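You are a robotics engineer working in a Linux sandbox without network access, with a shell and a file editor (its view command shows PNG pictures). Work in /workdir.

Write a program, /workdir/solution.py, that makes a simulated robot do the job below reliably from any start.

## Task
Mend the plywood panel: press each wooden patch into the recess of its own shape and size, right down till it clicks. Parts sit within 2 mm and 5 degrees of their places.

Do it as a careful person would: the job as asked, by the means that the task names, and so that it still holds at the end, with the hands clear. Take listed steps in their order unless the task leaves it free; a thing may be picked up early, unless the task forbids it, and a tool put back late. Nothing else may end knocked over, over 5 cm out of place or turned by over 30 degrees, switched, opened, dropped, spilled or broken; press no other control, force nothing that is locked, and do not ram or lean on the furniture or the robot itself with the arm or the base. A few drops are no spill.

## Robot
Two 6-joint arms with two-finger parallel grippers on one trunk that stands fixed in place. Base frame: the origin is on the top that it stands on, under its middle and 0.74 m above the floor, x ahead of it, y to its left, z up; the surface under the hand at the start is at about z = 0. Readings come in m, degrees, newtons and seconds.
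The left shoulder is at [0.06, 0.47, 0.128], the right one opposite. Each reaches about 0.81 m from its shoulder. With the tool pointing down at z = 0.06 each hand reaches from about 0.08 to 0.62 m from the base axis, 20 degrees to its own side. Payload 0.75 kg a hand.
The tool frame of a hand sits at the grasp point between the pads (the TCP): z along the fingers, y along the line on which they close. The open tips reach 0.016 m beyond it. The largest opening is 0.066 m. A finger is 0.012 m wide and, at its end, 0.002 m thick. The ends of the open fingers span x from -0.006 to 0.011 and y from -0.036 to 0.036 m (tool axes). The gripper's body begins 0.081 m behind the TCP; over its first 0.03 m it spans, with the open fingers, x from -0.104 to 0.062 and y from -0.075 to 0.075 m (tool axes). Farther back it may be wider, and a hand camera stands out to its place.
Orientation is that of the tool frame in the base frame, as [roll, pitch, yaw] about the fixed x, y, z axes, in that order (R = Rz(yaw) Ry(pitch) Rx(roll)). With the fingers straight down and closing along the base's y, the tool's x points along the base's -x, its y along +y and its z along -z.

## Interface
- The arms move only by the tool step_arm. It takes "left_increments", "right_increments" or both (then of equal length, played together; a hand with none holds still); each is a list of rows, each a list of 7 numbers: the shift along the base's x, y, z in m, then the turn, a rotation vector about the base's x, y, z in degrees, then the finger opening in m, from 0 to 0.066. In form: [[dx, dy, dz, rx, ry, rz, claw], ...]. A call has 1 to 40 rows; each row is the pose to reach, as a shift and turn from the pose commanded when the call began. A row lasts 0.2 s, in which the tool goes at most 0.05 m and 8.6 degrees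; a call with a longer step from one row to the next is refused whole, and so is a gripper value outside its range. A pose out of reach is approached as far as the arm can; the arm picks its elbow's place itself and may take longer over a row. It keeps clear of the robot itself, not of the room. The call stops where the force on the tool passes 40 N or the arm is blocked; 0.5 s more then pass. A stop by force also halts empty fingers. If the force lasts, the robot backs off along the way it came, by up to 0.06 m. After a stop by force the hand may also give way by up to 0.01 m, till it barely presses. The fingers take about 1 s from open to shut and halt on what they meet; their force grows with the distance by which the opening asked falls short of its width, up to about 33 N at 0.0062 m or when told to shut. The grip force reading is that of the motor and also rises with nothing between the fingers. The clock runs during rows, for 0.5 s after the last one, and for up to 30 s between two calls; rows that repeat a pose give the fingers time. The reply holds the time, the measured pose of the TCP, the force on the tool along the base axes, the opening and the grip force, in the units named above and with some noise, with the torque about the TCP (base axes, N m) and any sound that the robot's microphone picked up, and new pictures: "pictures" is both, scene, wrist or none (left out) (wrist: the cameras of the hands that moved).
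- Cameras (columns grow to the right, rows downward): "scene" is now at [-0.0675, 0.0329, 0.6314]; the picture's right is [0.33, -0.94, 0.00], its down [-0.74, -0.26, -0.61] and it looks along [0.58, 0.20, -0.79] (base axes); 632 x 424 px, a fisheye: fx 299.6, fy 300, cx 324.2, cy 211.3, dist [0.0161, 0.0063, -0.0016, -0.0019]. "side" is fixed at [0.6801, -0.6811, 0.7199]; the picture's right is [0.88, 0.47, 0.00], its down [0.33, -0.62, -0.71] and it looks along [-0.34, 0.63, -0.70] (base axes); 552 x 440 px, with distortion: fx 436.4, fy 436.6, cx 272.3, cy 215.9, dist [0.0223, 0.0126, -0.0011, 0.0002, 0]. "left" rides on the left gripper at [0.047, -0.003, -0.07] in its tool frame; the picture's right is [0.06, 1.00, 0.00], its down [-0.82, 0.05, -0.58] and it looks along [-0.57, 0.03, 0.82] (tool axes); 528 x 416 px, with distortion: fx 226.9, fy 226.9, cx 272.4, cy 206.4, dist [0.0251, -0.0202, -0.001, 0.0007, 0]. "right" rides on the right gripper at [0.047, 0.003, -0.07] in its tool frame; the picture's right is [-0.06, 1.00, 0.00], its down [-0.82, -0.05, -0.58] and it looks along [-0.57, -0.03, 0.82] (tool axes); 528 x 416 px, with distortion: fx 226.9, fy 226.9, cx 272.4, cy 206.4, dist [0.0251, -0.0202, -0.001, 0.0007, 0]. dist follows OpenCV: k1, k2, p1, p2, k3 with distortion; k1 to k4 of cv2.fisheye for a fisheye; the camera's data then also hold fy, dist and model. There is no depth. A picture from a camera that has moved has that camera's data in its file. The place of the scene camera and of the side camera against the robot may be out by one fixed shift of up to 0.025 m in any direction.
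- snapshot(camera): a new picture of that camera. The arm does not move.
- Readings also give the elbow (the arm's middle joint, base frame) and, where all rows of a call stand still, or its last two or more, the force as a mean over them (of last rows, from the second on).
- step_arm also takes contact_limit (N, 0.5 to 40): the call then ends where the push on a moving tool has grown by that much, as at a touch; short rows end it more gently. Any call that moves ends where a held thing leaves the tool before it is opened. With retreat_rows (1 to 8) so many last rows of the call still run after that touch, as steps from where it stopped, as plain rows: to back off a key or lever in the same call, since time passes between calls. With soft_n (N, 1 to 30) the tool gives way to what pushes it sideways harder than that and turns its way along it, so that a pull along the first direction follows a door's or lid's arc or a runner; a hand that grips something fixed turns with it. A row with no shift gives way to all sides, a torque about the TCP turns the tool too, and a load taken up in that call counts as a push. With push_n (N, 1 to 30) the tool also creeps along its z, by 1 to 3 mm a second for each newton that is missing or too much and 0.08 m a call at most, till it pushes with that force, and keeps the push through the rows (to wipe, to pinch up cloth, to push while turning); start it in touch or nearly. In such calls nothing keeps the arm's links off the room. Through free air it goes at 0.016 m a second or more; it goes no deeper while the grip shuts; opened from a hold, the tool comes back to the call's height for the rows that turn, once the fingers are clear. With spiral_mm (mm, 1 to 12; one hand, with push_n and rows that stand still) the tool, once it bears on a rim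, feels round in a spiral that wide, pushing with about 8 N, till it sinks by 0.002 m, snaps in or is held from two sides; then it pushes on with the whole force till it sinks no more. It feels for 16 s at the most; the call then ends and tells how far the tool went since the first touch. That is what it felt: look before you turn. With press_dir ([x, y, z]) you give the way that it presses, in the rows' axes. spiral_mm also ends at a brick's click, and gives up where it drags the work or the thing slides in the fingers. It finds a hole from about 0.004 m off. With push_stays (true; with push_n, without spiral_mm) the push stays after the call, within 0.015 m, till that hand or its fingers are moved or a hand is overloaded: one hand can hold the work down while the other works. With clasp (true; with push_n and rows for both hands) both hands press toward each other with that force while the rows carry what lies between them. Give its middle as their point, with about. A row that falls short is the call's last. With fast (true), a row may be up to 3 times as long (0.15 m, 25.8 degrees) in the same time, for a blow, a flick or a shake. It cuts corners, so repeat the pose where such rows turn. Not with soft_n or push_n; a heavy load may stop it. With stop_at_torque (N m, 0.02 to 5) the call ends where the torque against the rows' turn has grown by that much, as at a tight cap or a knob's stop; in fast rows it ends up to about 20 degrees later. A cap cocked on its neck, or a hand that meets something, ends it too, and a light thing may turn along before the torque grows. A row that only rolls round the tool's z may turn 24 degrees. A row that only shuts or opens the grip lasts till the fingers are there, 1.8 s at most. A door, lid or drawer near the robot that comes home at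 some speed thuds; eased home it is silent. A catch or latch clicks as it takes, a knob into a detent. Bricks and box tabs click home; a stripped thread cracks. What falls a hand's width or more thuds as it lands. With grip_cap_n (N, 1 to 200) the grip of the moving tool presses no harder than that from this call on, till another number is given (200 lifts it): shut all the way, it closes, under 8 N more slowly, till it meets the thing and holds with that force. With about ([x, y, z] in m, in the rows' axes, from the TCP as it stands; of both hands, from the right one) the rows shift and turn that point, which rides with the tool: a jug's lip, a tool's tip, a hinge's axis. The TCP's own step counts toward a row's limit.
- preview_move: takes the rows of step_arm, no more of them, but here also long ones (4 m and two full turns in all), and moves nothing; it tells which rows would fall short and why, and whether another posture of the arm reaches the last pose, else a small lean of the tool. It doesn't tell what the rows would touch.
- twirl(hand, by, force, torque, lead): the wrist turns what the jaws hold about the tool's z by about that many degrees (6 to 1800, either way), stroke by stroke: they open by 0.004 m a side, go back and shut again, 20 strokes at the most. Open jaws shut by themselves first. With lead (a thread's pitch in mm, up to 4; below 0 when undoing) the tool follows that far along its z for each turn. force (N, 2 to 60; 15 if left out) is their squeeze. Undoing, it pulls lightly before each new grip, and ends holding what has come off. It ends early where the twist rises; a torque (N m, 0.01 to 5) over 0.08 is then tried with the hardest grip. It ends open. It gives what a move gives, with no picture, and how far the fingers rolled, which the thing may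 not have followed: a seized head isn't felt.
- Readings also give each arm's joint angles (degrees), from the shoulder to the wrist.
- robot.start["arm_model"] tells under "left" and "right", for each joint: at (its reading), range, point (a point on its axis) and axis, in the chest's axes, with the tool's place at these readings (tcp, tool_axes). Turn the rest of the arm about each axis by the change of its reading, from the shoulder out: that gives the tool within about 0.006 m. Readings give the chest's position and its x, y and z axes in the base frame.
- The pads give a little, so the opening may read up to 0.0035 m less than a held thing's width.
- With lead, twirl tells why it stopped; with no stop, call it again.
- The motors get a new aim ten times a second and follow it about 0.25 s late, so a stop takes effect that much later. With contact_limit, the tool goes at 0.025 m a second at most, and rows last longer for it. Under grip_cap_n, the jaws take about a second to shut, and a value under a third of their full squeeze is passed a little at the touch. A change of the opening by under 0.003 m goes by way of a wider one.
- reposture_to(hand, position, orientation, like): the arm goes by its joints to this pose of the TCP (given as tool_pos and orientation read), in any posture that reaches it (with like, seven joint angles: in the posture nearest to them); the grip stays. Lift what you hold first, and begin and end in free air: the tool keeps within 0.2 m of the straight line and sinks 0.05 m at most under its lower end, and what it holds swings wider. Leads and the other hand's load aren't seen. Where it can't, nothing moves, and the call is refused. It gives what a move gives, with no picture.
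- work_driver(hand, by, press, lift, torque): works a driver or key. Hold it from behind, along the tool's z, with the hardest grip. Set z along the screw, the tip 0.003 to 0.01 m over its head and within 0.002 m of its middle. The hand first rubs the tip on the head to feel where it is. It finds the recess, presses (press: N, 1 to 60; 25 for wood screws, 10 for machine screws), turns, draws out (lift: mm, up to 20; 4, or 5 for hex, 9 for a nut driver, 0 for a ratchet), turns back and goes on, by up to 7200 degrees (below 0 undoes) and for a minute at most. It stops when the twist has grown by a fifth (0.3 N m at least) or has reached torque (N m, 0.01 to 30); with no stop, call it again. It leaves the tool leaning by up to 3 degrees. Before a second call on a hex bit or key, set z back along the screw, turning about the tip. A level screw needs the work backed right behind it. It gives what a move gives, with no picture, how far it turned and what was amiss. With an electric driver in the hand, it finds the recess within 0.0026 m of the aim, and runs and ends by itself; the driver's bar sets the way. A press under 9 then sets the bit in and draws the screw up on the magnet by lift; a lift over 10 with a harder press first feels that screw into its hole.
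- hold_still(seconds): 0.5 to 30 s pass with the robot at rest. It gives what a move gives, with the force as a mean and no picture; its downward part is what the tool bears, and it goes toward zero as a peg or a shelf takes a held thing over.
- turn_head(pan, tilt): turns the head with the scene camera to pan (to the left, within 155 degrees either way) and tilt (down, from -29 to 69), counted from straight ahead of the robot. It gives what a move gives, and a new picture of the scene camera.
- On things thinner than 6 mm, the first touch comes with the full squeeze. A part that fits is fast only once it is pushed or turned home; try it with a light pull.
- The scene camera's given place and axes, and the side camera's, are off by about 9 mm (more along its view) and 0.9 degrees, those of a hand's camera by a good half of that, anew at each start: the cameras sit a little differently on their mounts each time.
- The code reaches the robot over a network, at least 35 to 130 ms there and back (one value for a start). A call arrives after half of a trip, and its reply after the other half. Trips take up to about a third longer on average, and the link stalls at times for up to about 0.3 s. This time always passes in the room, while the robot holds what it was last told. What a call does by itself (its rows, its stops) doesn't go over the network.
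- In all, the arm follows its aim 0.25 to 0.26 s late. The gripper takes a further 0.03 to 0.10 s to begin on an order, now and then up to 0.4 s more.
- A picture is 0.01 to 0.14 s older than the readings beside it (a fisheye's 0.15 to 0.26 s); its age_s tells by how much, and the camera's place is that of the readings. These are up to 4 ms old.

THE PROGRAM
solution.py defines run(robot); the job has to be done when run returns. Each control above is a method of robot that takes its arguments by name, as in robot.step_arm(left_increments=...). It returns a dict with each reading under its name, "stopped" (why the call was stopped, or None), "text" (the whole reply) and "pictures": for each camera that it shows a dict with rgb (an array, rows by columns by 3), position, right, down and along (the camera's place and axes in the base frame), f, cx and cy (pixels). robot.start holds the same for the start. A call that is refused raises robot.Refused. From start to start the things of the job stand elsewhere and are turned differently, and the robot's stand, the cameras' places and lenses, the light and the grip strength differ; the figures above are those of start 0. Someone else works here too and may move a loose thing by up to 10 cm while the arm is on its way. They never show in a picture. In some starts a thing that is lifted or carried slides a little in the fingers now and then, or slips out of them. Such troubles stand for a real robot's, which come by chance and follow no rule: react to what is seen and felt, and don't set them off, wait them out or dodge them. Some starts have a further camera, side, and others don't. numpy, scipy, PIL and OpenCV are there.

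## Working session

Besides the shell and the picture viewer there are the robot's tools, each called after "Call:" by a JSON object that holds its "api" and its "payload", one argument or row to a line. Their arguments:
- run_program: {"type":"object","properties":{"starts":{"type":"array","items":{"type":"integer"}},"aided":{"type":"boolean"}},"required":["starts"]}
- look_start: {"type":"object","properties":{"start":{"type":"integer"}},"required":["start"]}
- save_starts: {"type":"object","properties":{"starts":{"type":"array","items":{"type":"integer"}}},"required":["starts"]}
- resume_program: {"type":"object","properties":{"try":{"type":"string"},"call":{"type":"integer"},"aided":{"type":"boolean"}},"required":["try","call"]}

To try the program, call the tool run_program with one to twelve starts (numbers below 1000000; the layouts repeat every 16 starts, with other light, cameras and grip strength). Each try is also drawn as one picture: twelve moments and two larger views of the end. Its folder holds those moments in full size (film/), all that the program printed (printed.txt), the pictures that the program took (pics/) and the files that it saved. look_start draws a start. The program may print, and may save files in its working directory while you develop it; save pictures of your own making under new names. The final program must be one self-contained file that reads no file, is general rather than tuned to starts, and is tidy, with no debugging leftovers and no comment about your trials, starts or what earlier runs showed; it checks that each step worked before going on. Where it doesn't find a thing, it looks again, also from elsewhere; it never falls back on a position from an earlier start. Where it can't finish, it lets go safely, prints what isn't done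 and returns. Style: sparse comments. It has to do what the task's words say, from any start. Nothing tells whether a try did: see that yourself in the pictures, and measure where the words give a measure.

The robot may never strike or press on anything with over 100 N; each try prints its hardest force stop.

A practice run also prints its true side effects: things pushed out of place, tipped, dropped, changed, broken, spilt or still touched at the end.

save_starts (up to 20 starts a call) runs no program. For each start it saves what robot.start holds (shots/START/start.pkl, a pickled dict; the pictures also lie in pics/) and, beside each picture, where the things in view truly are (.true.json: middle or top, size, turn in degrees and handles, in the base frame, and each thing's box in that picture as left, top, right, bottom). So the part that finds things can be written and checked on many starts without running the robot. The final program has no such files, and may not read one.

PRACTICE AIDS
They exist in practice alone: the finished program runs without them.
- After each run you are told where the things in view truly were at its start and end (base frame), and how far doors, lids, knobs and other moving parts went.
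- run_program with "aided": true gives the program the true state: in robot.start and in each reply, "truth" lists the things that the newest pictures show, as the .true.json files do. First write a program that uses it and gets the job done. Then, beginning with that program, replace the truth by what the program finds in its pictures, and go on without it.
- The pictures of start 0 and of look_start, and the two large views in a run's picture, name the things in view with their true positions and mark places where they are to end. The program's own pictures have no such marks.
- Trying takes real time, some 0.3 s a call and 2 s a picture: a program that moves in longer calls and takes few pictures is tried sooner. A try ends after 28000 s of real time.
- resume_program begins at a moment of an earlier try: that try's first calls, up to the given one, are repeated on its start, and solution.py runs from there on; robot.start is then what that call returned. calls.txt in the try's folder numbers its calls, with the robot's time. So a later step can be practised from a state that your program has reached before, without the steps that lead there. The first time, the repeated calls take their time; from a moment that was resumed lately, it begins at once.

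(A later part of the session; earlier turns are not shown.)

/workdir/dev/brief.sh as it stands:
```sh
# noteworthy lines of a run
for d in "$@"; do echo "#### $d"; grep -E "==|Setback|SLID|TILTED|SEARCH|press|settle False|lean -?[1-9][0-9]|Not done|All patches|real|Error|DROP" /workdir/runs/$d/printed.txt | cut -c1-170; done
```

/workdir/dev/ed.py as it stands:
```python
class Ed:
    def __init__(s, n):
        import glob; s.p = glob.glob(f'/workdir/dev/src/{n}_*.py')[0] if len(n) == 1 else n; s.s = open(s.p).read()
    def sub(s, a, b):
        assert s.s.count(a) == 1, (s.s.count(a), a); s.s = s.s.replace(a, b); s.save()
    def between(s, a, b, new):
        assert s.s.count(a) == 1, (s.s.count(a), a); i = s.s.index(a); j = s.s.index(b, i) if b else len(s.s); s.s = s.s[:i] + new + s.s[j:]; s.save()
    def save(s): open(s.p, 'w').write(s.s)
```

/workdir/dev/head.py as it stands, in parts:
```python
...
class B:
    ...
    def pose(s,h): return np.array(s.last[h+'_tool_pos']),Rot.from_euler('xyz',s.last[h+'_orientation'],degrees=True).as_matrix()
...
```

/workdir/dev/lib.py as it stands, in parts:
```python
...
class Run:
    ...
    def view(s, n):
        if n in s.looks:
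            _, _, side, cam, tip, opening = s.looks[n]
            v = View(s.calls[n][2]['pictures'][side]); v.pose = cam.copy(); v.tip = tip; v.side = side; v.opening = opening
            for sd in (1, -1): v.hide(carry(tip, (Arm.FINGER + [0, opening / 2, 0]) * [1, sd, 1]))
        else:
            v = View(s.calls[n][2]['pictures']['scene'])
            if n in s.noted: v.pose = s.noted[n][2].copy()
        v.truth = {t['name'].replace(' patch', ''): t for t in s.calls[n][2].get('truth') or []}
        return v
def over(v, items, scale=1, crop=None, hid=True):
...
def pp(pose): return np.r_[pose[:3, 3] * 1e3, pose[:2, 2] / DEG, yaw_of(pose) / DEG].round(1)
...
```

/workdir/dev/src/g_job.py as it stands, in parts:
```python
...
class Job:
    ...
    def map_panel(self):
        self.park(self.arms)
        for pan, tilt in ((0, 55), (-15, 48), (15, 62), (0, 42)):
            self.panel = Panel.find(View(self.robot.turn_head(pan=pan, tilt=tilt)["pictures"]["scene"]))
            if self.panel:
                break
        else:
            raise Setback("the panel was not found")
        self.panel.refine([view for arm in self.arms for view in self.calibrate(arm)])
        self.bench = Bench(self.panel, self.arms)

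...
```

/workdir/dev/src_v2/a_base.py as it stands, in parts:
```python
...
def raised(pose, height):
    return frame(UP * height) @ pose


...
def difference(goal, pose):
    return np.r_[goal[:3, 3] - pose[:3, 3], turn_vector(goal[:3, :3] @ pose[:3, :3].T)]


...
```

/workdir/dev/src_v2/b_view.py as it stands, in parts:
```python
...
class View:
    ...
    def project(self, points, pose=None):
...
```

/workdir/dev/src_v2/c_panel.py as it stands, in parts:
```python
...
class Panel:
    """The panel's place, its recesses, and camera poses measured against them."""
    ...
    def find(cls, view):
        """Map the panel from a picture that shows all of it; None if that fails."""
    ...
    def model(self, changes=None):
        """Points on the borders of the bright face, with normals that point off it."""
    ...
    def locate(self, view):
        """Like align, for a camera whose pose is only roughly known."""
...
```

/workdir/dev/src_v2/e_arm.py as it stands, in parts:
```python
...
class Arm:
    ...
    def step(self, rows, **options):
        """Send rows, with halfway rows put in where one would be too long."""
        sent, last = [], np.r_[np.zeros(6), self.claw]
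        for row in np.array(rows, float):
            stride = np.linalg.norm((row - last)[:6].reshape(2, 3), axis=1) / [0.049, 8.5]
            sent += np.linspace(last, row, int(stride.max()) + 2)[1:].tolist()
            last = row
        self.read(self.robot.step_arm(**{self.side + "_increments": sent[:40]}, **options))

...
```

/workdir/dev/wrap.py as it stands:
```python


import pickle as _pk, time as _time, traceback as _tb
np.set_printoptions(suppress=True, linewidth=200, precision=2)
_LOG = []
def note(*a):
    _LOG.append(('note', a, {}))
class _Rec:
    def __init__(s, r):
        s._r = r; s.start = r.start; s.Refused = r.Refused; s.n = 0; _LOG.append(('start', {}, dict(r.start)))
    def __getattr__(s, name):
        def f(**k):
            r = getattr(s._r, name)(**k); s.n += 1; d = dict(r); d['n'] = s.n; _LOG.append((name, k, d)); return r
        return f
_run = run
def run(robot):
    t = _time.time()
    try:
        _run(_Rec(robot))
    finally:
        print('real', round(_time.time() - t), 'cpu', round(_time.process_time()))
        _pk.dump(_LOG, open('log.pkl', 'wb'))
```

Call:
{"api": "run_program", "payload": {
  "starts": [19,21,22,24,26,27,28,29],
  "aided": true
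}}

```text
start 19: the program ran to its end; ended at 915 s after 506 calls; force stops 0; side effects: none; picture: runs/013_start19/film.png
truly, at the start (base frame, m): large boat patch middle [0.425, -0.566, 0.008], turned -175.0 degrees; small round patch middle [0.156, -0.38, 0.008], turned 176.0 degrees; small butterfly patch middle [0.198, 0.394, 0.008], turned -29.0 degrees; tiny boat patch middle [0.232, 0.239, 0.008], turned -25.0 degrees; large round patch middle [0.409, 0.283, 0.008], turned -20.0 degrees; medium round patch middle [0.332, -0.591, 0.008], turned 14.0 degrees; small boat patch middle [0.353, -0.42, 0.008], turned 140.0 degrees; medium boat patch middle [0.578, 0.186, 0.008], turned -106.0 degrees; large butterfly patch middle [0.413, 0.2, 0.008], turned -151.0 degrees; plywood panel middle [0.35, -0.13, 0.009], turned -90.0 degrees
truly, at the end (base frame, m): large boat patch middle [0.402, 0.032, 0.02], turned -90.0 degrees; small round patch middle [0.422, -0.089, 0.026], turned 168.0 degrees; small butterfly patch middle [0.39, -0.158, 0.02], turned -89.0 degrees; tiny boat patch middle [0.432, -0.24, 0.02], turned -90.0 degrees; large round patch middle [0.392, -0.318, 0.02], turned -118.0 degrees; medium round patch middle [0.247, 0.082, 0.026], turned 91.0 degrees; small boat patch middle [0.314, -0.042, 0.02], turned -89.0 degrees; medium boat patch middle [0.28, -0.155, 0.02], turned -90.0 degrees; large butterfly patch middle [0.298, -0.282, 0.02], turned 90.0 degrees; plywood panel middle [0.35, -0.13, 0.009], turned -90.0 degrees
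n 50 [ 24.  55.  41.  13.  81. 100.] 0.1s
  [448] seen medium boat 0.88
Setback with the medium boat patch: it does not stay in one place
[452] t=794.4 == medium boat
  [452] grasp left patch [601.7 172.2   7.   -0.   -0.   73.5] r 0.587 lean 20 open 50 [ 21.  54.  44.  23.  79. -85.] 0.1s
  [455] seen medium boat 0.86
  [455] grasp left patch [601.2 172.7   7.1  -0.    0.1  74. ] r 0.587 lean 10 open 50 [ 25.  55.  40.  12.  82. -79.] 0.1s
    [461] settle True 5 [-0.18 -0.37  1.09  0.03  0.11 -0.24]
  [463] shut 0.0307 seen 0.74 [ -3.6  -0.2  -2.9   9.6   0.3 179.3] z 7.1
  [465] grip [-3.7 -0.  -2.7  9.4  0.3 -0.4] [0.71, 0.73, 0.78]  0.0307 T[0.58, 0.191, 0.049] yaw -106.0 tilt 0
  [467] rest [175.  -40.    7.5   0.    0.  -80. ] 0.0s
  [469] grip [-3.3 -0.1 -2.8  9.3  0.3  0. ] [0.73, 0.71, 0.72]  0.0307 T[0.154, -0.024, 0.051] yaw -80.0 tilt 1
[475] t=828.8 == medium boat
  [477] grasp right patch [175.  -40.    7.5   0.    0.  -80. ] r 0.458 lean 0 open 50 [ 78.  28.  90.  -1.  63. -20.] 0.1s
  [479] seen medium boat 0.82
  [480] grasp right patch [173.9 -39.8   7.1   0.   -0.1  99.4] r 0.458 lean 0 open 50 [ 79.  28.  90.  -1.  63. -19.] 0.1s
    [484] settle True 3 [ 0.82  0.3   0.34  0.42 -0.52  0.19]
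  [486] shut 0.0307 seen 0.7 [-3.2  0.5 -1.3  0.2 -0.6 -0.1] z 6.9
  [488] grip [-3.5  0.4 -1.3 -0.  -0.6  0. ] [0.63, 0.65, 0.76]  0.0307 T[0.152, -0.026, 0.05] yaw -80.0 tilt 0
  [490] grip [-3.7  0.3 -1.1 -0.3 -0.6 -0.1] [0.74, 0.75, 0.8]  0.0307 T[0.229, -0.143, 0.051] yaw -90.0 tilt 1
  [490] drift [-0.57  0.06  1.   -0.24  0.05 -0.11]
    [493] settle True 2 [-0.25 -0.29 -1.17 -0.08  0.52  0.1 ]
  [494] grip [-3.5  0.4 -1.  -0.4 -0.6 -0.8] [0.71, 0.7, 0.77]  0.0307 T[0.279, -0.156, 0.03] yaw -90.0 tilt 1
  [495] press True CLICK 1 [-0.02  0.05 -1.36 -0.17  0.57  0.19] [1.8, 2.2, 12.3]
[498] t=864.2 == medium round
Setback with the medium round patch: no hand can get at it
[500] t=874.8 == medium round
Setback with the medium round patch: no hand can get at it
[501] t=881.7 == medium round
Setback with the medium round patch: no hand can get at it
[502] t=889.1 == small round
Setback with the small round patch: no hand can get at it
[503] t=896.0 == small round
Setback with the small round patch: no hand can get at it
[504] t=901.9 == small round
Setback with the small round patch: no hand can get at it
[505] t=907.9 == medium round
Setback with the medium round patch: no hand can get at it
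Not done: medium round, small round
real 1113 cpu 141

start 21: the program ran to its end; ended at 124 s after 50 calls; force stops 0; side effects: none; picture: runs/013_start21/film.png
truly, at the start (base frame, m): large boat patch middle [0.506, -0.411, 0.008], turned 10.0 degrees; small round patch middle [0.227, -0.395, 0.008], turned 80.0 degrees; small butterfly patch middle [0.217, 0.266, 0.008], turned -154.0 degrees; tiny boat patch middle [0.206, 0.144, 0.008], turned -96.0 degrees; large round patch middle [0.413, 0.306, 0.008], turned 66.0 degrees; medium round patch middle [0.295, -0.525, 0.008], turned 20.0 degrees; small boat patch middle [0.285, -0.418, 0.008], turned -90.0 degrees; medium boat patch middle [0.513, 0.285, 0.008], turned 44.0 degrees; large butterfly patch middle [0.394, 0.207, 0.008], turned -93.0 degrees; plywood panel middle [0.35, -0.13, 0.009], turned -90.0 degrees
truly, at the end (base frame, m): large boat patch middle [0.506, -0.411, 0.008], turned 10.0 degrees; small round patch middle [0.227, -0.395, 0.008], turned 80.0 degrees; small butterfly patch middle [0.217, 0.266, 0.008], turned -154.0 degrees; tiny boat patch middle [0.206, 0.144, 0.008], turned -96.0 degrees; large round patch middle [0.413, 0.306, 0.008], turned 66.0 degrees; medium round patch middle [0.295, -0.525, 0.008], turned 20.0 degrees; small boat patch middle [0.285, -0.418, 0.008], turned -90.0 degrees; medium boat patch middle [0.513, 0.285, 0.008], turned 44.0 degrees; large butterfly patch middle [0.394, 0.207, 0.008], turned -93.0 degrees; plywood panel middle [0.35, -0.13, 0.009], turned -90.0 degrees
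Setback: the left hand's camera does not make out the panel
Setback: the left hand's camera does not make out the panel
Setback: the left hand's camera does not make out the panel
Not done: large boat, medium boat, small boat, tiny boat, large butterfly, small butterfly, large round, medium round, small round
real 136 cpu 16

start 22: the program ran to its end; ended at 1010 s after 670 calls; force stops 0; side effects: none; picture: runs/013_start22/film.png
truly, at the start (base frame, m): large boat patch middle [0.629, -0.389, 0.008], turned -21.0 degrees; small round patch middle [0.185, -0.447, 0.008], turned 127.0 degrees; small butterfly patch middle [0.256, 0.414, 0.008], turned -156.0 degrees; tiny boat patch middle [0.192, 0.176, 0.008], turned 99.0 degrees; large round patch middle [0.507, 0.247, 0.008], turned -146.0 degrees; medium round patch middle [0.496, -0.569, 0.008], turned 39.0 degrees; small boat patch middle [0.526, -0.413, 0.008], turned 22.0 degrees; medium boat patch middle [0.62, 0.12, 0.008], turned -140.0 degrees; large butterfly patch middle [0.366, 0.277, 0.008], turned -87.0 degrees; plywood panel middle [0.35, -0.13, 0.009], turned -90.0 degrees
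truly, at the end (base frame, m): large boat patch middle [0.403, 0.033, 0.02], turned 90.0 degrees; small round patch middle [0.429, -0.071, 0.021], turned 112.0 degrees; small butterfly patch middle [0.391, -0.157, 0.02], turned 90.0 degrees; tiny boat patch middle [0.433, -0.239, 0.02], turned 91.0 degrees; large round patch middle [0.393, -0.317, 0.02], turned 110.0 degrees; medium round patch middle [0.243, 0.088, 0.026], turned 132.0 degrees; small boat patch middle [0.315, -0.041, 0.02], turned 90.0 degrees; medium boat patch middle [0.281, -0.154, 0.02], turned 90.0 degrees; large butterfly patch middle [0.299, -0.281, 0.02], turned -90.0 degrees; plywood panel middle [0.351, -0.129, 0.009], turned -90.0 degrees
0.048] yaw 73.0 tilt 0
  [615] grip [-2.5 -0.2 -0.9  0.7  0.1 -0.5] [0.64, 0.68, 0.73]  0.0178 T[0.34, -0.145, 0.049] yaw 90.0 tilt 1
  [615] drift [ 0.44  1.36  0.4  -0.03 -0.02 -0.03]
    [620] settle True 4 [-0.43 -0.34 -3.67 -0.31  0.32 -0.08]
  [621] grip [-4.2 -0.5  1.4  0.9  0.1 -0.8] [0.48, 0.63, 0.66] SLID 0.0178 T[0.39, -0.157, 0.028] yaw 91.0 tilt 0
    [624] settle True 2 [-0.29 -0.66 -3.    0.08  0.47  0.03]
  [625] grip [-5.1 -0.6  1.6  0.9  0.1 -0.7] [0.57, 0.65, 0.65]  0.0178 T[0.39, -0.156, 0.026] yaw 91.0 tilt 1
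  [627] press True CLICK 2 [ 0.86 -0.91  0.81  0.2   0.29 -0.23] [-0.5, -1.6, 18.4]
[630] t=927.5 == large round
  [630] grasp right patch [ 414.2 -297.3   33.     0.     0.    21.7] r 0.368 lean 0 open 58 [ 23.  11. 112.   1.  56.   5.] 0.1s
  [632] seen 
  [634] TILTED 0.55 [ 410.5 -294.7   19.1    0.1   -0.  -164.1] T[0.393, -0.317, 0.021] yaw 107.0 tilt 0
  [635] grasp right patch [ 410.5 -294.7   19.1    0.1   -0.  -164.1] r 0.366 lean 0 open 58 [ 24.  12. 113.   2.  54.   1.] 0.5s
    [639] settle True 3 [-0.04  0.49  0.07  0.2  -0.25 -0.05]
  [641] shut 0.0392 seen 0.73 [ -3.2   0.7  -1.1   0.5   0.2 168.9] z 21.0
  [643] shut 0.0392 seen 0.73 [ -3.3   1.1 -15.4   0.3   0.2 169. ] z 21.0
  [645] shut 0.0385 seen 0.73 [ -4.1   1.1  -3.5   0.5   0.1 168.8] z 21.0
  [647] grip [ -2.4  -0.   -2.9 -19.4   0.1  -0.3] [0.44, 0.48, 0.69] SLID 0.0385 T[0.393, -0.318, 0.052] yaw 106.0 tilt 3
  [649] grip [ -2.2  -0.1  -2.9 -19.4   0.1   4.9] [0.77, 0.79, 0.79]  0.0385 T[0.372, -0.264, 0.052] yaw 116.0 tilt 17
  [649] drift [ 1.64  1.57  0.08  0.06 -0.12  0.14]
    [652] settle True 2 [ 0.43 -0.66 -2.2   0.34 -0.19 -0.03]
  [653] grip [ -2.2   0.   -2.9 -19.4   0.1   4.1] [0.73, 0.75, 0.76]  0.0385 T[0.394, -0.317, 0.03] yaw 111.0 tilt 16
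  [656] press True  3 [-0.53 -0.41 -3.4   0.72 -0.51 -0.17] [4.1, -1.3, 21.2]
    [661] settle True 1 [-1.06 -0.31  0.97  0.19 -0.18 -0.18]
  [662] press True CLICK 1 [-1.41 -1.02 -0.74  0.13 -0.04 -0.27] [0.1, 1.1, 16.1]
[664] t=974.4 == medium round
Setback with the medium round patch: no hand can get at it
[666] t=983.4 == medium round
Setback with the medium round patch: no hand can get at it
[667] t=989.9 == medium round
Setback with the medium round patch: no hand can get at it
[668] t=996.5 == medium round
Setback with the medium round patch: no hand can get at it
[669] t=1003.0 == medium round
Setback with the medium round patch: no hand can get at it
Not done: medium round
real 1249 cpu 103

start 24: the program ran to its end; ended at 819 s after 505 calls; force stops 2, the hardest at 48 N; side effects: none; picture: runs/013_start24/film.png
truly, at the start (base frame, m): large boat patch middle [0.371, -0.398, 0.008], turned 7.0 degrees; small round patch middle [0.228, -0.353, 0.008], turned -89.0 degrees; small butterfly patch middle [0.204, 0.407, 0.008], turned -49.0 degrees; tiny boat patch middle [0.129, 0.293, 0.008], turned -91.0 degrees; large round patch middle [0.331, 0.314, 0.008], turned 174.0 degrees; medium round patch middle [0.486, -0.527, 0.008], turned -101.0 degrees; small boat patch middle [0.141, -0.357, 0.008], turned -112.0 degrees; medium boat patch middle [0.471, 0.343, 0.008], turned 155.0 degrees; large butterfly patch middle [0.238, 0.289, 0.008], turned 134.0 degrees; plywood panel middle [0.3, -0.03, 0.009], turned -90.0 degrees
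truly, at the end (base frame, m): large boat patch middle [0.352, 0.132, 0.02], turned 90.0 degrees; small round patch middle [0.39, 0.01, 0.026], turned -16.0 degrees; small butterfly patch middle [0.34, -0.058, 0.02], turned -90.0 degrees; tiny boat patch middle [0.382, -0.14, 0.02], turned -91.0 degrees; large round patch middle [0.342, -0.218, 0.02], turned 90.0 degrees; medium round patch middle [0.239, 0.146, 0.026], turned -5.0 degrees; small boat patch middle [0.264, 0.058, 0.02], turned -90.0 degrees; medium boat patch middle [0.23, -0.055, 0.02], turned 89.0 degrees; large butterfly patch middle [0.248, -0.182, 0.02], turned 90.0 degrees; taped trimmings bundle middle [0.66, -0.55, 0.02], turned -89.0 degrees
15]
  [459] shut 0.0174 seen 0.85 [-3.8 -0.4 -0.8  0.4 -0.   0.5] z 7.4
  [461] grip [-3.4  0.4 -0.8  0.5 -0.   0.1] [0.69, 0.69, 0.69]  0.0174 T[0.12, 0.023, 0.049] yaw -82.0 tilt 0
  [463] grip [-3.5  0.  -0.8  0.6 -0.  -0.1] [0.62, 0.63, 0.72]  0.0174 T[0.29, -0.045, 0.051] yaw -90.0 tilt 1
  [463] drift [-0.4   0.29  0.22 -0.04  0.11  0.04]
    [467] settle True 3 [ 0.02 -0.59 -2.47  0.09  0.19 -0.01]
  [468] grip [-4.6  0.3 -0.6  0.6 -0.  -0.5] [0.6, 0.7, 0.71]  0.0174 T[0.339, -0.059, 0.028] yaw -89.0 tilt 0
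    [470] settle True 1 [ 0.38  0.08  1.67  0.07 -0.1   0.2 ]
  [471] grip [-4.1  0.2 -0.5  0.5 -0.  -0.6] [0.58, 0.59, 0.58]  0.0174 T[0.34, -0.057, 0.032] yaw -89.0 tilt 0
  [472] press True CLICK 1 [-0.1  -0.81  0.45  0.06 -0.16 -0.07] [1.7, 1.4, 10.0]
[475] t=726.2 == medium boat
  [476] grasp left patch [454.5 349.4   7.5  -0.   -0.  157.9] r 0.436 lean 0 open 50 [16. 24. 97.  3. 60. -6.] 0.1s
  [478] seen medium boat 0.88
  [478] grasp left patch [455.7 351.8   7.5  -0.    0.  157.4] r 0.437 lean 0 open 50 [16. 24. 96.  3. 60. -7.] 0.1s
    [483] settle True 4 [-1.21  0.01 -0.76  0.29  0.32 -0.14]
  [485] shut 0.0307 seen 0.75 [  -1.8    0.6   -1.3   -0.3    0.1 -180. ] z 6.5
  [487] grip [-1.2 -0.4 -1.3 -0.3  0.  -0.1] [0.63, 0.66, 0.75]  0.0307 T[0.471, 0.342, 0.051] yaw 155.0 tilt 0
  [489] grip [-1.2 -0.5 -1.4 -0.3  0.   0.8] [0.63, 0.64, 0.69]  0.0307 T[0.183, -0.065, 0.047] yaw 90.0 tilt 1
  [489] drift [-0.35  0.59  0.24 -0.02 -0.04 -0.08]
    [491] settle True 1 [ 0.33  0.35 -2.58  0.08 -0.18  0.07]
  [492] grip [-1.7 -0.5 -1.3 -0.4  0.   1.3] [0.63, 0.61, 0.68]  0.0307 T[0.23, -0.053, 0.028] yaw 89.0 tilt 0
  [493] press True CLICK 1 [-0.28 -1.29 -0.83 -0.33 -0.25  0.18] [1.9, -6.9, 9.8]
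[496] t=761.4 == small round
Setback with the small round patch: no hand can get at it
[497] t=768.7 == small round
Setback with the small round patch: no hand can get at it
[498] t=776.0 == medium round
Setback with the medium round patch: no hand can get at it
[499] t=781.6 == medium round
Setback with the medium round patch: no hand can get at it
[500] t=787.4 == small round
Setback with the small round patch: no hand can get at it
[501] t=793.8 == small round
Setback with the small round patch: no hand can get at it
[502] t=801.0 == medium round
Setback with the medium round patch: no hand can get at it
[503] t=807.1 == medium round
Setback with the medium round patch: no hand can get at it
Not done: medium round, small round
real 1071 cpu 118

start 26: the program ran to its end; ended at 1004 s after 649 calls; force stops 2, the hardest at 45 N; side effects: none; picture: runs/013_start26/film.png
truly, at the start (base frame, m): large boat patch middle [0.567, -0.339, 0.008], turned 90.0 degrees; small round patch middle [0.177, -0.503, 0.008], turned 164.0 degrees; small butterfly patch middle [0.236, 0.362, 0.008], turned 164.0 degrees; tiny boat patch middle [0.096, 0.191, 0.008], turned -30.0 degrees; large round patch middle [0.392, 0.366, 0.008], turned -38.0 degrees; medium round patch middle [0.279, -0.48, 0.008], turned -156.0 degrees; small boat patch middle [0.346, -0.405, 0.008], turned -94.0 degrees; medium boat patch middle [0.594, 0.251, 0.008], turned 147.0 degrees; large butterfly patch middle [0.386, 0.245, 0.008], turned -143.0 degrees; plywood panel middle [0.3, -0.08, 0.009], turned -90.0 degrees
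truly, at the end (base frame, m): large boat patch middle [0.352, 0.081, 0.02], turned 90.0 degrees; small round patch middle [0.39, -0.01, 0.026], turned 36.0 degrees; small butterfly patch middle [0.341, -0.109, 0.02], turned 91.0 degrees; tiny boat patch middle [0.383, -0.191, 0.02], turned -91.0 degrees; large round patch middle [0.343, -0.269, 0.02], turned -150.0 degrees; medium round patch middle [0.24, 0.096, 0.026], turned -62.0 degrees; small boat patch middle [0.265, 0.007, 0.02], turned -89.0 degrees; medium boat patch middle [0.231, -0.106, 0.02], turned 90.0 degrees; large butterfly patch middle [0.249, -0.233, 0.02], turned 90.0 degrees; taped trimmings bundle middle [0.66, -0.6, 0.02], turned -89.0 degrees
 ] r 0.496 lean 0 open 38 [ 84.  35.  78.  -3.  67. -16.] 0.1s
    [602] settle True 1 [-0.29  0.2   0.51  0.27 -0.23  0.39]
  [604] shut 0.0178 seen 0.75 [-2.8 -0.3 -0.9  0.3 -0.3 -0.3] z 7.3
  [606] grip [-2.3  0.1 -0.8  0.4 -0.3 -0.3] [0.68, 0.69, 0.72]  0.0178 T[0.118, 0.018, 0.049] yaw 100.0 tilt 0
  [608] grip [-2.4 -0.2 -0.8  0.6 -0.3 -0.8] [0.65, 0.65, 0.72]  0.0178 T[0.289, -0.094, 0.054] yaw 90.0 tilt 0
  [608] drift [ 0.17 -0.37  0.32 -0.03 -0.06  0.02]
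    [613] settle True 4 [-0.17 -0.3  -2.57  0.08  0.14  0.36]
  [614] grip [-4.3  0.1  1.3  0.5 -0.3 -1.1] [0.51, 0.71, 0.7] SLID 0.0178 T[0.34, -0.109, 0.028] yaw 91.0 tilt 0
    [617] settle True 2 [-0.57  0.09  0.06  0.13  0.32  0.01]
  [618] grip [-3.8  0.2  1.1  0.5 -0.3 -0.8] [0.59, 0.63, 0.64]  0.0178 T[0.34, -0.107, 0.029] yaw 91.0 tilt 1
  [619] press False  1 [0.02 0.42 4.92 0.22 0.16 0.06] [1.5, 0.5, 16.9]
  [623] grip [-3.2 -0.2  1.   0.5 -0.3 -0.8] [0.66, 0.67, 0.71]  0.0175 T[0.293, -0.095, 0.051] yaw 91.0 tilt 2
  [623] drift [ 0.44 -0.42  0.4  -0.03 -0.03  0.  ]
    [625] settle True 1 [0.46 0.06 0.07 0.19 0.03 0.14]
  [626] grip [-5.6  0.2  1.1  0.6 -0.3 -0.7] [0.51, 0.6, 0.67] SLID 0.0175 T[0.341, -0.109, 0.03] yaw 91.0 tilt 2
    [631] settle True 4 [ 0.86  0.15 -0.9  -0.31 -0.36  0.2 ]
  [632] grip [-4.3  0.   1.1  0.4 -0.3 -1.5] [0.53, 0.54, 0.62]  0.0175 T[0.341, -0.106, 0.029] yaw 91.0 tilt 2
    [634] settle True 1 [ 0.73 -0.14  0.95  0.19 -0.35  0.02]
  [635] grip [-3.9  0.1  1.1  0.1 -0.3 -0.9] [0.53, 0.54, 0.62]  0.0175 T[0.341, -0.108, 0.031] yaw 91.0 tilt 2
  [636] press True CLICK 1 [ 0.13 -1.45  0.57  0.11 -0.37 -0.35] [-0.4, 1.3, 10.1]
[639] t=942.0 == small round
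Setback with the small round patch: no hand can get at it
[640] t=948.5 == small round
Setback with the small round patch: no hand can get at it
[641] t=955.0 == medium round
Setback with the medium round patch: no hand can get at it
[643] t=965.6 == medium round
Setback with the medium round patch: no hand can get at it
[644] t=971.7 == medium round
Setback with the medium round patch: no hand can get at it
[645] t=977.9 == medium round
Setback with the medium round patch: no hand can get at it
[646] t=984.0 == small round
Setback with the small round patch: no hand can get at it
[647] t=990.7 == small round
Setback with the small round patch: no hand can get at it
[648] t=997.2 == small round
Setback with the small round patch: no hand can get at it
Not done: medium round, small round
real 1310 cpu 125

start 27: the program ran to its end; ended at 1733 s after 1202 calls; force stops 2, the hardest at 48 N; side effects: none; picture: runs/013_start27/film.png
truly, at the start (base frame, m): large boat patch middle [0.568, -0.25, 0.008], turned 135.0 degrees; small round patch middle [0.151, -0.265, 0.008], turned -82.0 degrees; small butterfly patch middle [0.26, 0.438, 0.008], turned 102.0 degrees; tiny boat patch middle [0.253, 0.312, 0.008], turned 136.0 degrees; large round patch middle [0.441, 0.384, 0.008], turned 177.0 degrees; medium round patch middle [0.358, -0.502, 0.008], turned -107.0 degrees; small boat patch middle [0.319, -0.384, 0.008], turned 94.0 degrees; medium boat patch middle [0.528, 0.26, 0.008], turned -2.0 degrees; large butterfly patch middle [0.358, 0.306, 0.008], turned 116.0 degrees; plywood panel middle [0.3, -0.03, 0.009], turned -90.0 degrees
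truly, at the end (base frame, m): large boat patch middle [0.353, 0.131, 0.02], turned -90.0 degrees; small round patch middle [0.388, 0.017, 0.026], turned -42.0 degrees; small butterfly patch middle [0.292, -0.041, 0.026], turned 89.0 degrees; tiny boat patch middle [0.343, -0.119, 0.026], turned 86.0 degrees; large round patch middle [0.343, -0.219, 0.021], turned 55.0 degrees; medium round patch middle [0.241, 0.146, 0.026], turned 11.0 degrees; small boat patch middle [0.265, 0.057, 0.02], turned 89.0 degrees; medium boat patch middle [0.231, -0.056, 0.02], turned -90.0 degrees; large butterfly patch middle [0.249, -0.183, 0.02], turned 90.0 degrees; taped trimmings bundle middle [0.66, -0.55, 0.02], turned -89.0 degrees
True 2 [-0.46  0.46  0.06  0.09  0.47  0.13]
  [1153] grip [-6.8  0.3  6.5  1.1 -0.1 -0.2] [0.43, 0.62, 0.67] SLID 0.0177 T[0.34, -0.058, 0.03] yaw 91.0 tilt 1
    [1158] settle True 4 [ 0.55  0.3  -1.55  0.11 -0.28  0.12]
  [1159] grip [-9.7  0.6  9.6  1.1 -0.1  0.9] [0.45, 0.59, 0.61] SLID 0.0177 T[0.341, -0.055, 0.025] yaw 90.0 tilt 1
    [1165] settle True 5 [-0.61  0.58  1.31 -0.56 -0.94  0.11]
  [1166] grip [-13.1   0.8  13.4   1.2  -0.1   1.3] [0.39, 0.55, 0.56] SLID 0.0177 T[0.341, -0.052, 0.025] yaw 89.0 tilt 1
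  [1167] press False  1 [ 2.13  2.11 14.48  0.42 -2.12 -0.11] [2.0, 6.2, 25.0]
  [1171] grip [-11.9   0.8  13.4   1.4  -0.1   0.6] [0.37, 0.45, 0.52]  0.0177 T[0.295, -0.034, 0.043] yaw 89.0 tilt 1
  [1171] drift [ 0.45 -0.86  0.21 -0.04  0.09 -0.18]
Setback with the small butterfly patch: there is no free place for it
Setback: there is no free place for it
Setback: there is no free place for it
Setback: there is no free place for it
[1185] t=1617.2 == small butterfly
Setback with the small butterfly patch: no hand can get at it
[1186] t=1625.5 == small butterfly
Setback with the small butterfly patch: no hand can get at it
[1187] t=1633.7 == small butterfly
Setback with the small butterfly patch: no hand can get at it
[1188] t=1642.2 == tiny boat
Setback with the tiny boat patch: no hand can get at it
[1189] t=1648.3 == tiny boat
Setback with the tiny boat patch: no hand can get at it
[1190] t=1654.5 == small round
Setback with the small round patch: no hand can get at it
[1192] t=1665.9 == medium round
Setback with the medium round patch: no hand can get at it
[1193] t=1671.4 == medium round
Setback with the medium round patch: no hand can get at it
[1194] t=1677.0 == small round
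Setback with the small round patch: no hand can get at it
[1195] t=1683.8 == medium round
Setback with the medium round patch: no hand can get at it
[1196] t=1689.4 == small round
Setback with the small round patch: no hand can get at it
[1197] t=1696.0 == small round
Setback with the small round patch: no hand can get at it
[1198] t=1702.9 == small butterfly
Setback with the small butterfly patch: no hand can get at it
[1199] t=1711.5 == tiny boat
Setback with the tiny boat patch: no hand can get at it
[1200] t=1717.8 == tiny boat
Setback with the tiny boat patch: no hand can get at it
[1201] t=1724.0 == small butterfly
Setback with the small butterfly patch: no hand can get at it
Not done: tiny boat, small butterfly, medium round, small round
real 2082 cpu 248

start 28: the program ran to its end; ended at 1477 s after 1004 calls; force stops 1, the hardest at 46 N; side effects: none; picture: runs/013_start28/film.png
truly, at the start (base frame, m): large boat patch middle [0.447, -0.328, 0.008], turned -172.0 degrees; small round patch middle [0.108, -0.344, 0.008], turned 176.0 degrees; small butterfly patch middle [0.337, 0.425, 0.008], turned 36.0 degrees; tiny boat patch middle [0.151, 0.142, 0.008], turned -67.0 degrees; large round patch middle [0.355, 0.319, 0.008], turned -40.0 degrees; medium round patch middle [0.443, -0.446, 0.008], turned 56.0 degrees; small boat patch middle [0.3, -0.338, 0.008], turned 159.0 degrees; medium boat patch middle [0.478, 0.271, 0.008], turned 136.0 degrees; large butterfly patch middle [0.552, 0.144, 0.008], turned 179.0 degrees; plywood panel middle [0.35, -0.03, 0.009], turned -90.0 degrees
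truly, at the end (base frame, m): large boat patch middle [0.401, 0.132, 0.02], turned -90.0 degrees; small round patch middle [0.509, 0.041, 0.008], turned -53.0 degrees; small butterfly patch middle [0.389, -0.058, 0.02], turned -90.0 degrees; tiny boat patch middle [0.431, -0.14, 0.02], turned -91.0 degrees; large round patch middle [0.391, -0.218, 0.02], turned -138.0 degrees; medium round patch middle [0.292, 0.15, 0.026], turned -161.0 degrees; small boat patch middle [0.313, 0.058, 0.02], turned -91.0 degrees; medium boat patch middle [0.279, -0.055, 0.02], turned 90.0 degrees; large butterfly patch middle [0.297, -0.182, 0.02], turned 90.0 degrees
.1   0.3] [0.19, 0.17, 0.19] SLID 0.0188 T[0.475, 0.037, 0.071] yaw -118.0 tilt 5
  [941] drift [-0.23  0.75  0.71  0.    0.06  0.02]
  [942] rest [490.  260.    7.5   0.    0.  -26.7] 0.0s
  [944] grip [-26.6  -0.3  -7.8   6.3  -0.1  -4.8] [0.09, 0.09, 0.1]  0.0188 T[0.484, 0.267, 0.059] yaw -104.0 tilt 6
[951] t=1359.8 == small round
  [951] grasp left patch [490.  260.    7.5   0.    0.  -26.7] r 0.455 lean 10 open 38 [ 26.  22. 101.  -0.  47.  -2.] 0.2s
  [953] seen small round 0.95
  [953] grasp left patch [502.7 259.4   7.   -0.    0.    4.3] r 0.467 lean 10 open 38 [25. 24. 98. -0. 48. -2.] 0.1s
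    [958] settle True 4 [-0.38 -0.67  0.73 -0.43 -0.31  0.08]
  [960] shut 0.0188 seen 0.92 [-1.1  1.  -1.3  9.9 -0.3 29.5] z 6.7
  [962] grip [-1.2  0.2 -1.2  9.9 -0.3 -0. ] [0.81, 0.81, 0.81]  0.0188 T[0.476, 0.275, 0.047] yaw -102.0 tilt 1
  [964] grip [-1.3  0.3 -1.2  9.9 -0.3  5.3] [0.74, 0.74, 0.76]  0.0188 T[0.464, 0.048, 0.049] yaw -122.0 tilt 1
  [964] drift [-0.02  0.94  0.45 -0.04  0.04  0.07]
    [968] settle True 3 [ 0.01  0.89 -1.83  0.26 -0.31  0.08]
  [969] grip [-6.4 -1.1  6.8  9.9 -0.3  5.1] [0.48, 0.71, 0.71] SLID 0.0188 T[0.427, 0.03, 0.03] yaw -127.0 tilt 0
    [971] settle True 1 [ 0.18 -0.38  0.46  0.09 -0.07  0.01]
  [972] grip [-13.8  -1.6  18.5   9.9  -0.3   0. ] [0.54, 0.66, 0.68] SLID 0.0188 T[0.432, 0.024, 0.025] yaw -127.0 tilt 0
    [978] settle True 5 [ 0.36 -0.9   4.02 -0.29 -0.17  0.03]
  [979] grip [-19.4  -1.7  19.5  10.   -0.3   0.3] [0.48, 0.48, 0.64] SLID 0.0188 T[0.439, 0.019, 0.025] yaw -123.0 tilt 1
  [980] press False  1 [ 1.58 -1.92 15.02 -0.64 -0.6  -0.02] [8.7, -10.0, 34.5]
  [984] grip [-9.9 -1.  19.1  9.9 -0.3  5.7] [0.25, 0.38, 0.41] SLID 0.0188 T[0.478, 0.033, 0.034] yaw -123.0 tilt 1
  [984] drift [-0.06  1.01  0.88 -0.11  0.1   0.12]
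Setback with the small round patch: there is no free place for it
Setback: there is no free place for it
Setback: there is no free place for it
Setback: there is no free place for it
[998] t=1448.3 == small round
Setback with the small round patch: no hand can get at it
[999] t=1452.4 == medium round
Setback with the medium round patch: no hand can get at it
[1000] t=1457.7 == medium round
Setback with the medium round patch: no hand can get at it
[1001] t=1462.7 == small round
Setback with the small round patch: no hand can get at it
[1002] t=1466.7 == medium round
Setback with the medium round patch: no hand can get at it
Not done: medium round, small round
real 1722 cpu 133

start 29: the program ran to its end; ended at 1319 s after 838 calls; force stops 1, the hardest at 40 N; side effects: none; picture: runs/013_start29/film.png
truly, at the start (base frame, m): large boat patch middle [0.465, -0.43, 0.008], turned -62.0 degrees; small round patch middle [0.189, -0.519, 0.008], turned 41.0 degrees; small butterfly patch middle [0.312, 0.248, 0.008], turned -66.0 degrees; tiny boat patch middle [0.167, 0.151, 0.008], turned -117.0 degrees; large round patch middle [0.397, 0.319, 0.008], turned -13.0 degrees; medium round patch middle [0.286, -0.413, 0.008], turned -115.0 degrees; small boat patch middle [0.387, -0.447, 0.008], turned 108.0 degrees; medium boat patch middle [0.526, 0.241, 0.008], turned 100.0 degrees; large butterfly patch middle [0.394, 0.214, 0.008], turned -11.0 degrees; plywood panel middle [0.35, -0.13, 0.009], turned -90.0 degrees
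truly, at the end (base frame, m): large boat patch middle [0.403, 0.032, 0.02], turned 90.0 degrees; small round patch middle [0.413, -0.032, 0.026], turned 92.0 degrees; small butterfly patch middle [0.391, -0.157, 0.02], turned -90.0 degrees; tiny boat patch middle [0.433, -0.24, 0.02], turned -91.0 degrees; large round patch middle [0.393, -0.317, 0.02], turned -126.0 degrees; medium round patch middle [0.285, 0.057, 0.021], turned -69.0 degrees; small boat patch middle [0.315, -0.041, 0.02], turned -90.0 degrees; medium boat patch middle [0.281, -0.154, 0.02], turned 90.0 degrees; large butterfly patch middle [0.299, -0.281, 0.02], turned -90.0 degrees; plywood panel middle [0.351, -0.129, 0.009], turned -90.0 degrees
0.02]
    [790] settle True 4 [-0.19  0.18 -1.67  0.32 -0.1   0.15]
  [791] grip [-5.6 -0.1  1.2  0.4 -0.3 -0.1] [0.43, 0.66, 0.48] SLID 0.0176 T[0.39, -0.158, 0.03] yaw -90.0 tilt 0
    [794] settle True 2 [-0.53 -0.09 -0.41 -0.35  0.15  0.15]
  [795] grip [-8.2 -0.1  4.3  0.5 -0.3 -0.6] [0.4, 0.62, 0.62] SLID 0.0176 T[0.39, -0.155, 0.027] yaw -90.0 tilt 1
    [799] settle True 3 [ 0.12 -0.63  0.07  0.25  0.07 -0.14]
  [800] grip [-10.3   0.1   7.2   0.7  -0.3  -1. ] [0.47, 0.6, 0.63] SLID 0.0176 T[0.39, -0.153, 0.025] yaw -89.0 tilt 1
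  [801] press False  1 [ 1.2  -0.14 10.1   0.95 -0.52 -0.51] [1.8, 2.5, 24.0]
  [805] grip [-3.7  0.3  2.8  1.  -0.3 -0.5] [0.4, 0.67, 0.71] SLID 0.0176 T[0.343, -0.141, 0.046] yaw -89.0 tilt 1
  [805] drift [ 0.51  0.66  0.6  -0.05 -0.09 -0.07]
    [807] settle True 1 [-0.29 -0.42 -0.74  0.05  0.15  0.05]
  [808] grip [-6.   0.2  5.3  1.  -0.3 -0.4] [0.5, 0.62, 0.65] SLID 0.0176 T[0.39, -0.158, 0.029] yaw -89.0 tilt 1
    [813] settle True 4 [ 0.79  0.28 -0.11  0.13 -0.54 -0.03]
  [814] grip [-5.8  0.5  5.2  1.2 -0.3 -0.1] [0.44, 0.48, 0.52]  0.0176 T[0.391, -0.155, 0.027] yaw -90.0 tilt 1
  [815] press False  1 [ 0.77  1.14  7.52  0.63 -1.03 -0.43] [2.0, 0.6, 24.5]
  [819] grip [-3.7  0.4  3.   1.3 -0.3 -0.4] [0.48, 0.7, 0.71] SLID 0.0176 T[0.342, -0.143, 0.049] yaw -90.0 tilt 2
  [819] drift [ 0.67  0.95  0.43 -0.1  -0.09 -0.  ]
    [821] settle True 1 [ 0.48  0.42  1.79 -0.2   0.23  0.1 ]
  [822] grip [-3.5  0.5  3.   1.4 -0.3 -0.1] [0.44, 0.45, 0.47]  0.0176 T[0.391, -0.156, 0.032] yaw -89.0 tilt 1
  [825] press True CLICK 3 [ 0.02 -1.38  0.38  0.21 -0.3  -0.03] [1.4, 0.5, 27.3]
[828] t=1253.5 == small round
Setback with the small round patch: no hand can get at it
[829] t=1260.5 == small round
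Setback with the small round patch: no hand can get at it
[830] t=1266.9 == medium round
Setback with the medium round patch: no hand can get at it
[832] t=1278.7 == medium round
Setback with the medium round patch: no hand can get at it
[833] t=1285.9 == medium round
Setback with the medium round patch: no hand can get at it
[834] t=1293.0 == medium round
Setback with the medium round patch: no hand can get at it
[835] t=1300.3 == small round
Setback with the small round patch: no hand can get at it
[836] t=1306.1 == small round
Setback with the small round patch: no hand can get at it
[837] t=1312.2 == medium round
Setback with the medium round patch: no hand can get at it
Not done: medium round, small round
real 1625 cpu 153
```

```bash
cd /workdir/dev; cat util.py | head -40; cat > /tmp/e1.py <<'EOF'
from ed import Ed
w = Ed('wrap.py')
w.sub("_run = run\n", "_DBG = []\n_print = print\ndef print(*a):\n    _DBG.append(' '.join(map(str, a)))\n_run = run\n")
w.sub("        _pk.dump(", "        open('dbg.txt', 'w').write('\\n'.join(_DBG) + '\\n'); _print(sum('Setback' in l for l in _DBG), 'setbacks;', sum('press False' in l for l in _DBG), 'misses;', *_DBG[-2:])\n        _pk.dump(")
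EOF
python3 - < /tmp/e1.py; for d in /workdir/runs/01[0-3]*; do cp $d/printed.txt $d/dbg.txt; done; sed -i 's/printed.txt/dbg.txt/' brief.sh
cat > b1.py <<'EOF'
from lib import *
R = Run('13.21')
for n, e in R.calls.items():
    if e[0] != 'step_arm' or e[2].get('pictures'): print(n, e[0], list(e[2].get('pictures', {})), end='; ')
n = [n for n, e in R.calls.items() if e[0] == 'turn_head'][0]
v = R.view(n); P = Panel.find(v); print(); print(pp(P.pose), {k.name: pp(p)[[0,1,5]] for k, p in P.recesses.items()})
ims = [over(v, [(k, raised(p, -0.0075), (0, 255, 0)) for k, p in P.recesses.items()])[:416, :528]]
for n in list(R.looks)[:7]:
    v = R.view(n); g = v.pose.copy(); r = P.locate(v); print(n, r[:2], difference(v.pose, g) * ([1e3] * 3 + [57.3] * 3))
    im = over(v, [])
    for q in v.project(P.model()[0])[::2]: cv2.circle(im, tuple(np.int32(np.clip(q, -9, 999))), 1, (0, 255, 255), -1)
    ims.append(im)
cv2.imwrite('/workdir/pics/b1.png', np.vstack([np.hstack(ims[:3]), np.hstack(ims[3:6])])[..., ::-1])
EOF
python3 b1.py
```

```text
import pickle,numpy as np,cv2
from PIL import Image
def load(run):
    return pickle.load(open(f'/workdir/runs/{run}/log.pkl','rb'))
def sheet(ims,path,cols=3,scale=1,labels=None):
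    ims=[cv2.resize(np.ascontiguousarray(i),None,fx=scale,fy=scale,interpolation=cv2.INTER_CUBIC if scale>1 else cv2.INTER_AREA) for i in ims]
    h=max(i.shape[0] for i in ims);w=max(i.shape[1] for i in ims)
    rows=(len(ims)+cols-1)//cols
    W=np.zeros((rows*h,cols*w,3),np.uint8)
    for k,i in enumerate(ims):
        if i.ndim==2: i=np.dstack([i]*3)
        i=np.ascontiguousarray(i.astype(np.uint8))
        if labels: cv2.putText(i,str(labels[k]),(4,14),0,0.45,(0,255,255),1)
        W[k//cols*h:k//cols*h+i.shape[0],k%cols*w:k%cols*w+i.shape[1]]=i
    Image.fromarray(W).save('/workdir/pics/'+path)
def views(L):
    return [(L[i-1][2]['n'],*k[1:],L[i-1][2]['pictures'][k[3]],L[i-1][2].get('truth')) for i,(n,k,r) in enumerate(L) if n=='note' and k[0]=='view']
3 turn_head ['scene']; 5 step_arm ['left']; 7 step_arm ['left']; 9 step_arm ['left']; 11 step_arm ['left']; 13 step_arm ['left']; 15 step_arm ['left']; 17 step_arm ['left']; 19 turn_head ['scene']; 21 step_arm ['left']; 23 step_arm ['left']; 25 step_arm ['left']; 27 step_arm ['left']; 29 step_arm ['left']; 31 step_arm ['left']; 33 step_arm ['left']; 35 turn_head ['scene']; 37 step_arm ['left']; 39 step_arm ['left']; 41 step_arm ['left']; 43 step_arm ['left']; 45 step_arm ['left']; 47 step_arm ['left']; 49 step_arm ['left']; 
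[ 359.6 -130.7   18.     0.     0.    90.3] {'large boat': array([411. ,  32.1,  90.5]), 'medium boat': array([ 290.3, -155.6,   90.4]), 'small boat': array([323.9, -42.9,  90.3]), 'tiny boat': array([ 442.6, -239.6,   90. ]), 'large butterfly': array([ 309.2, -283.1,   90.8]), 'small butterfly': array([ 400.2, -158.2,   90.8]), 'large round': array([ 403.1, -318. , -149.2]), 'medium round': array([293.3,  55.2,  87.7]), 'small round': array([ 437.5,  -71.9, -169.7])}
5 (295, np.float64(0.4773462783171521)) [-6.13 -6.47  0.86 -4.5  -0.23 -1.27]
7 (261, np.float64(0.4059097978227061)) [ 0.6   3.24 -2.   -3.56 -2.57 -1.39]
9 (138, np.float64(0.5247148288973384)) [ 4.43 -0.39  1.38 -4.52 -0.74 -1.41]
11 (223, np.float64(0.46750524109014674)) [-3.05 -6.91  3.26 -4.19 -0.69 -1.02]
13 (168, np.float64(0.4386422976501306)) [-8.75 -9.51  4.91 -4.43  1.35 -1.01]
15 (137, np.float64(0.4254658385093168)) [  3.06 -11.27   8.14  -4.67  -0.25  -0.87]
17 (203, np.float64(0.31278890600924497)) [-7.73 -8.73 -0.49 -4.37 -0.74 -1.35]
```

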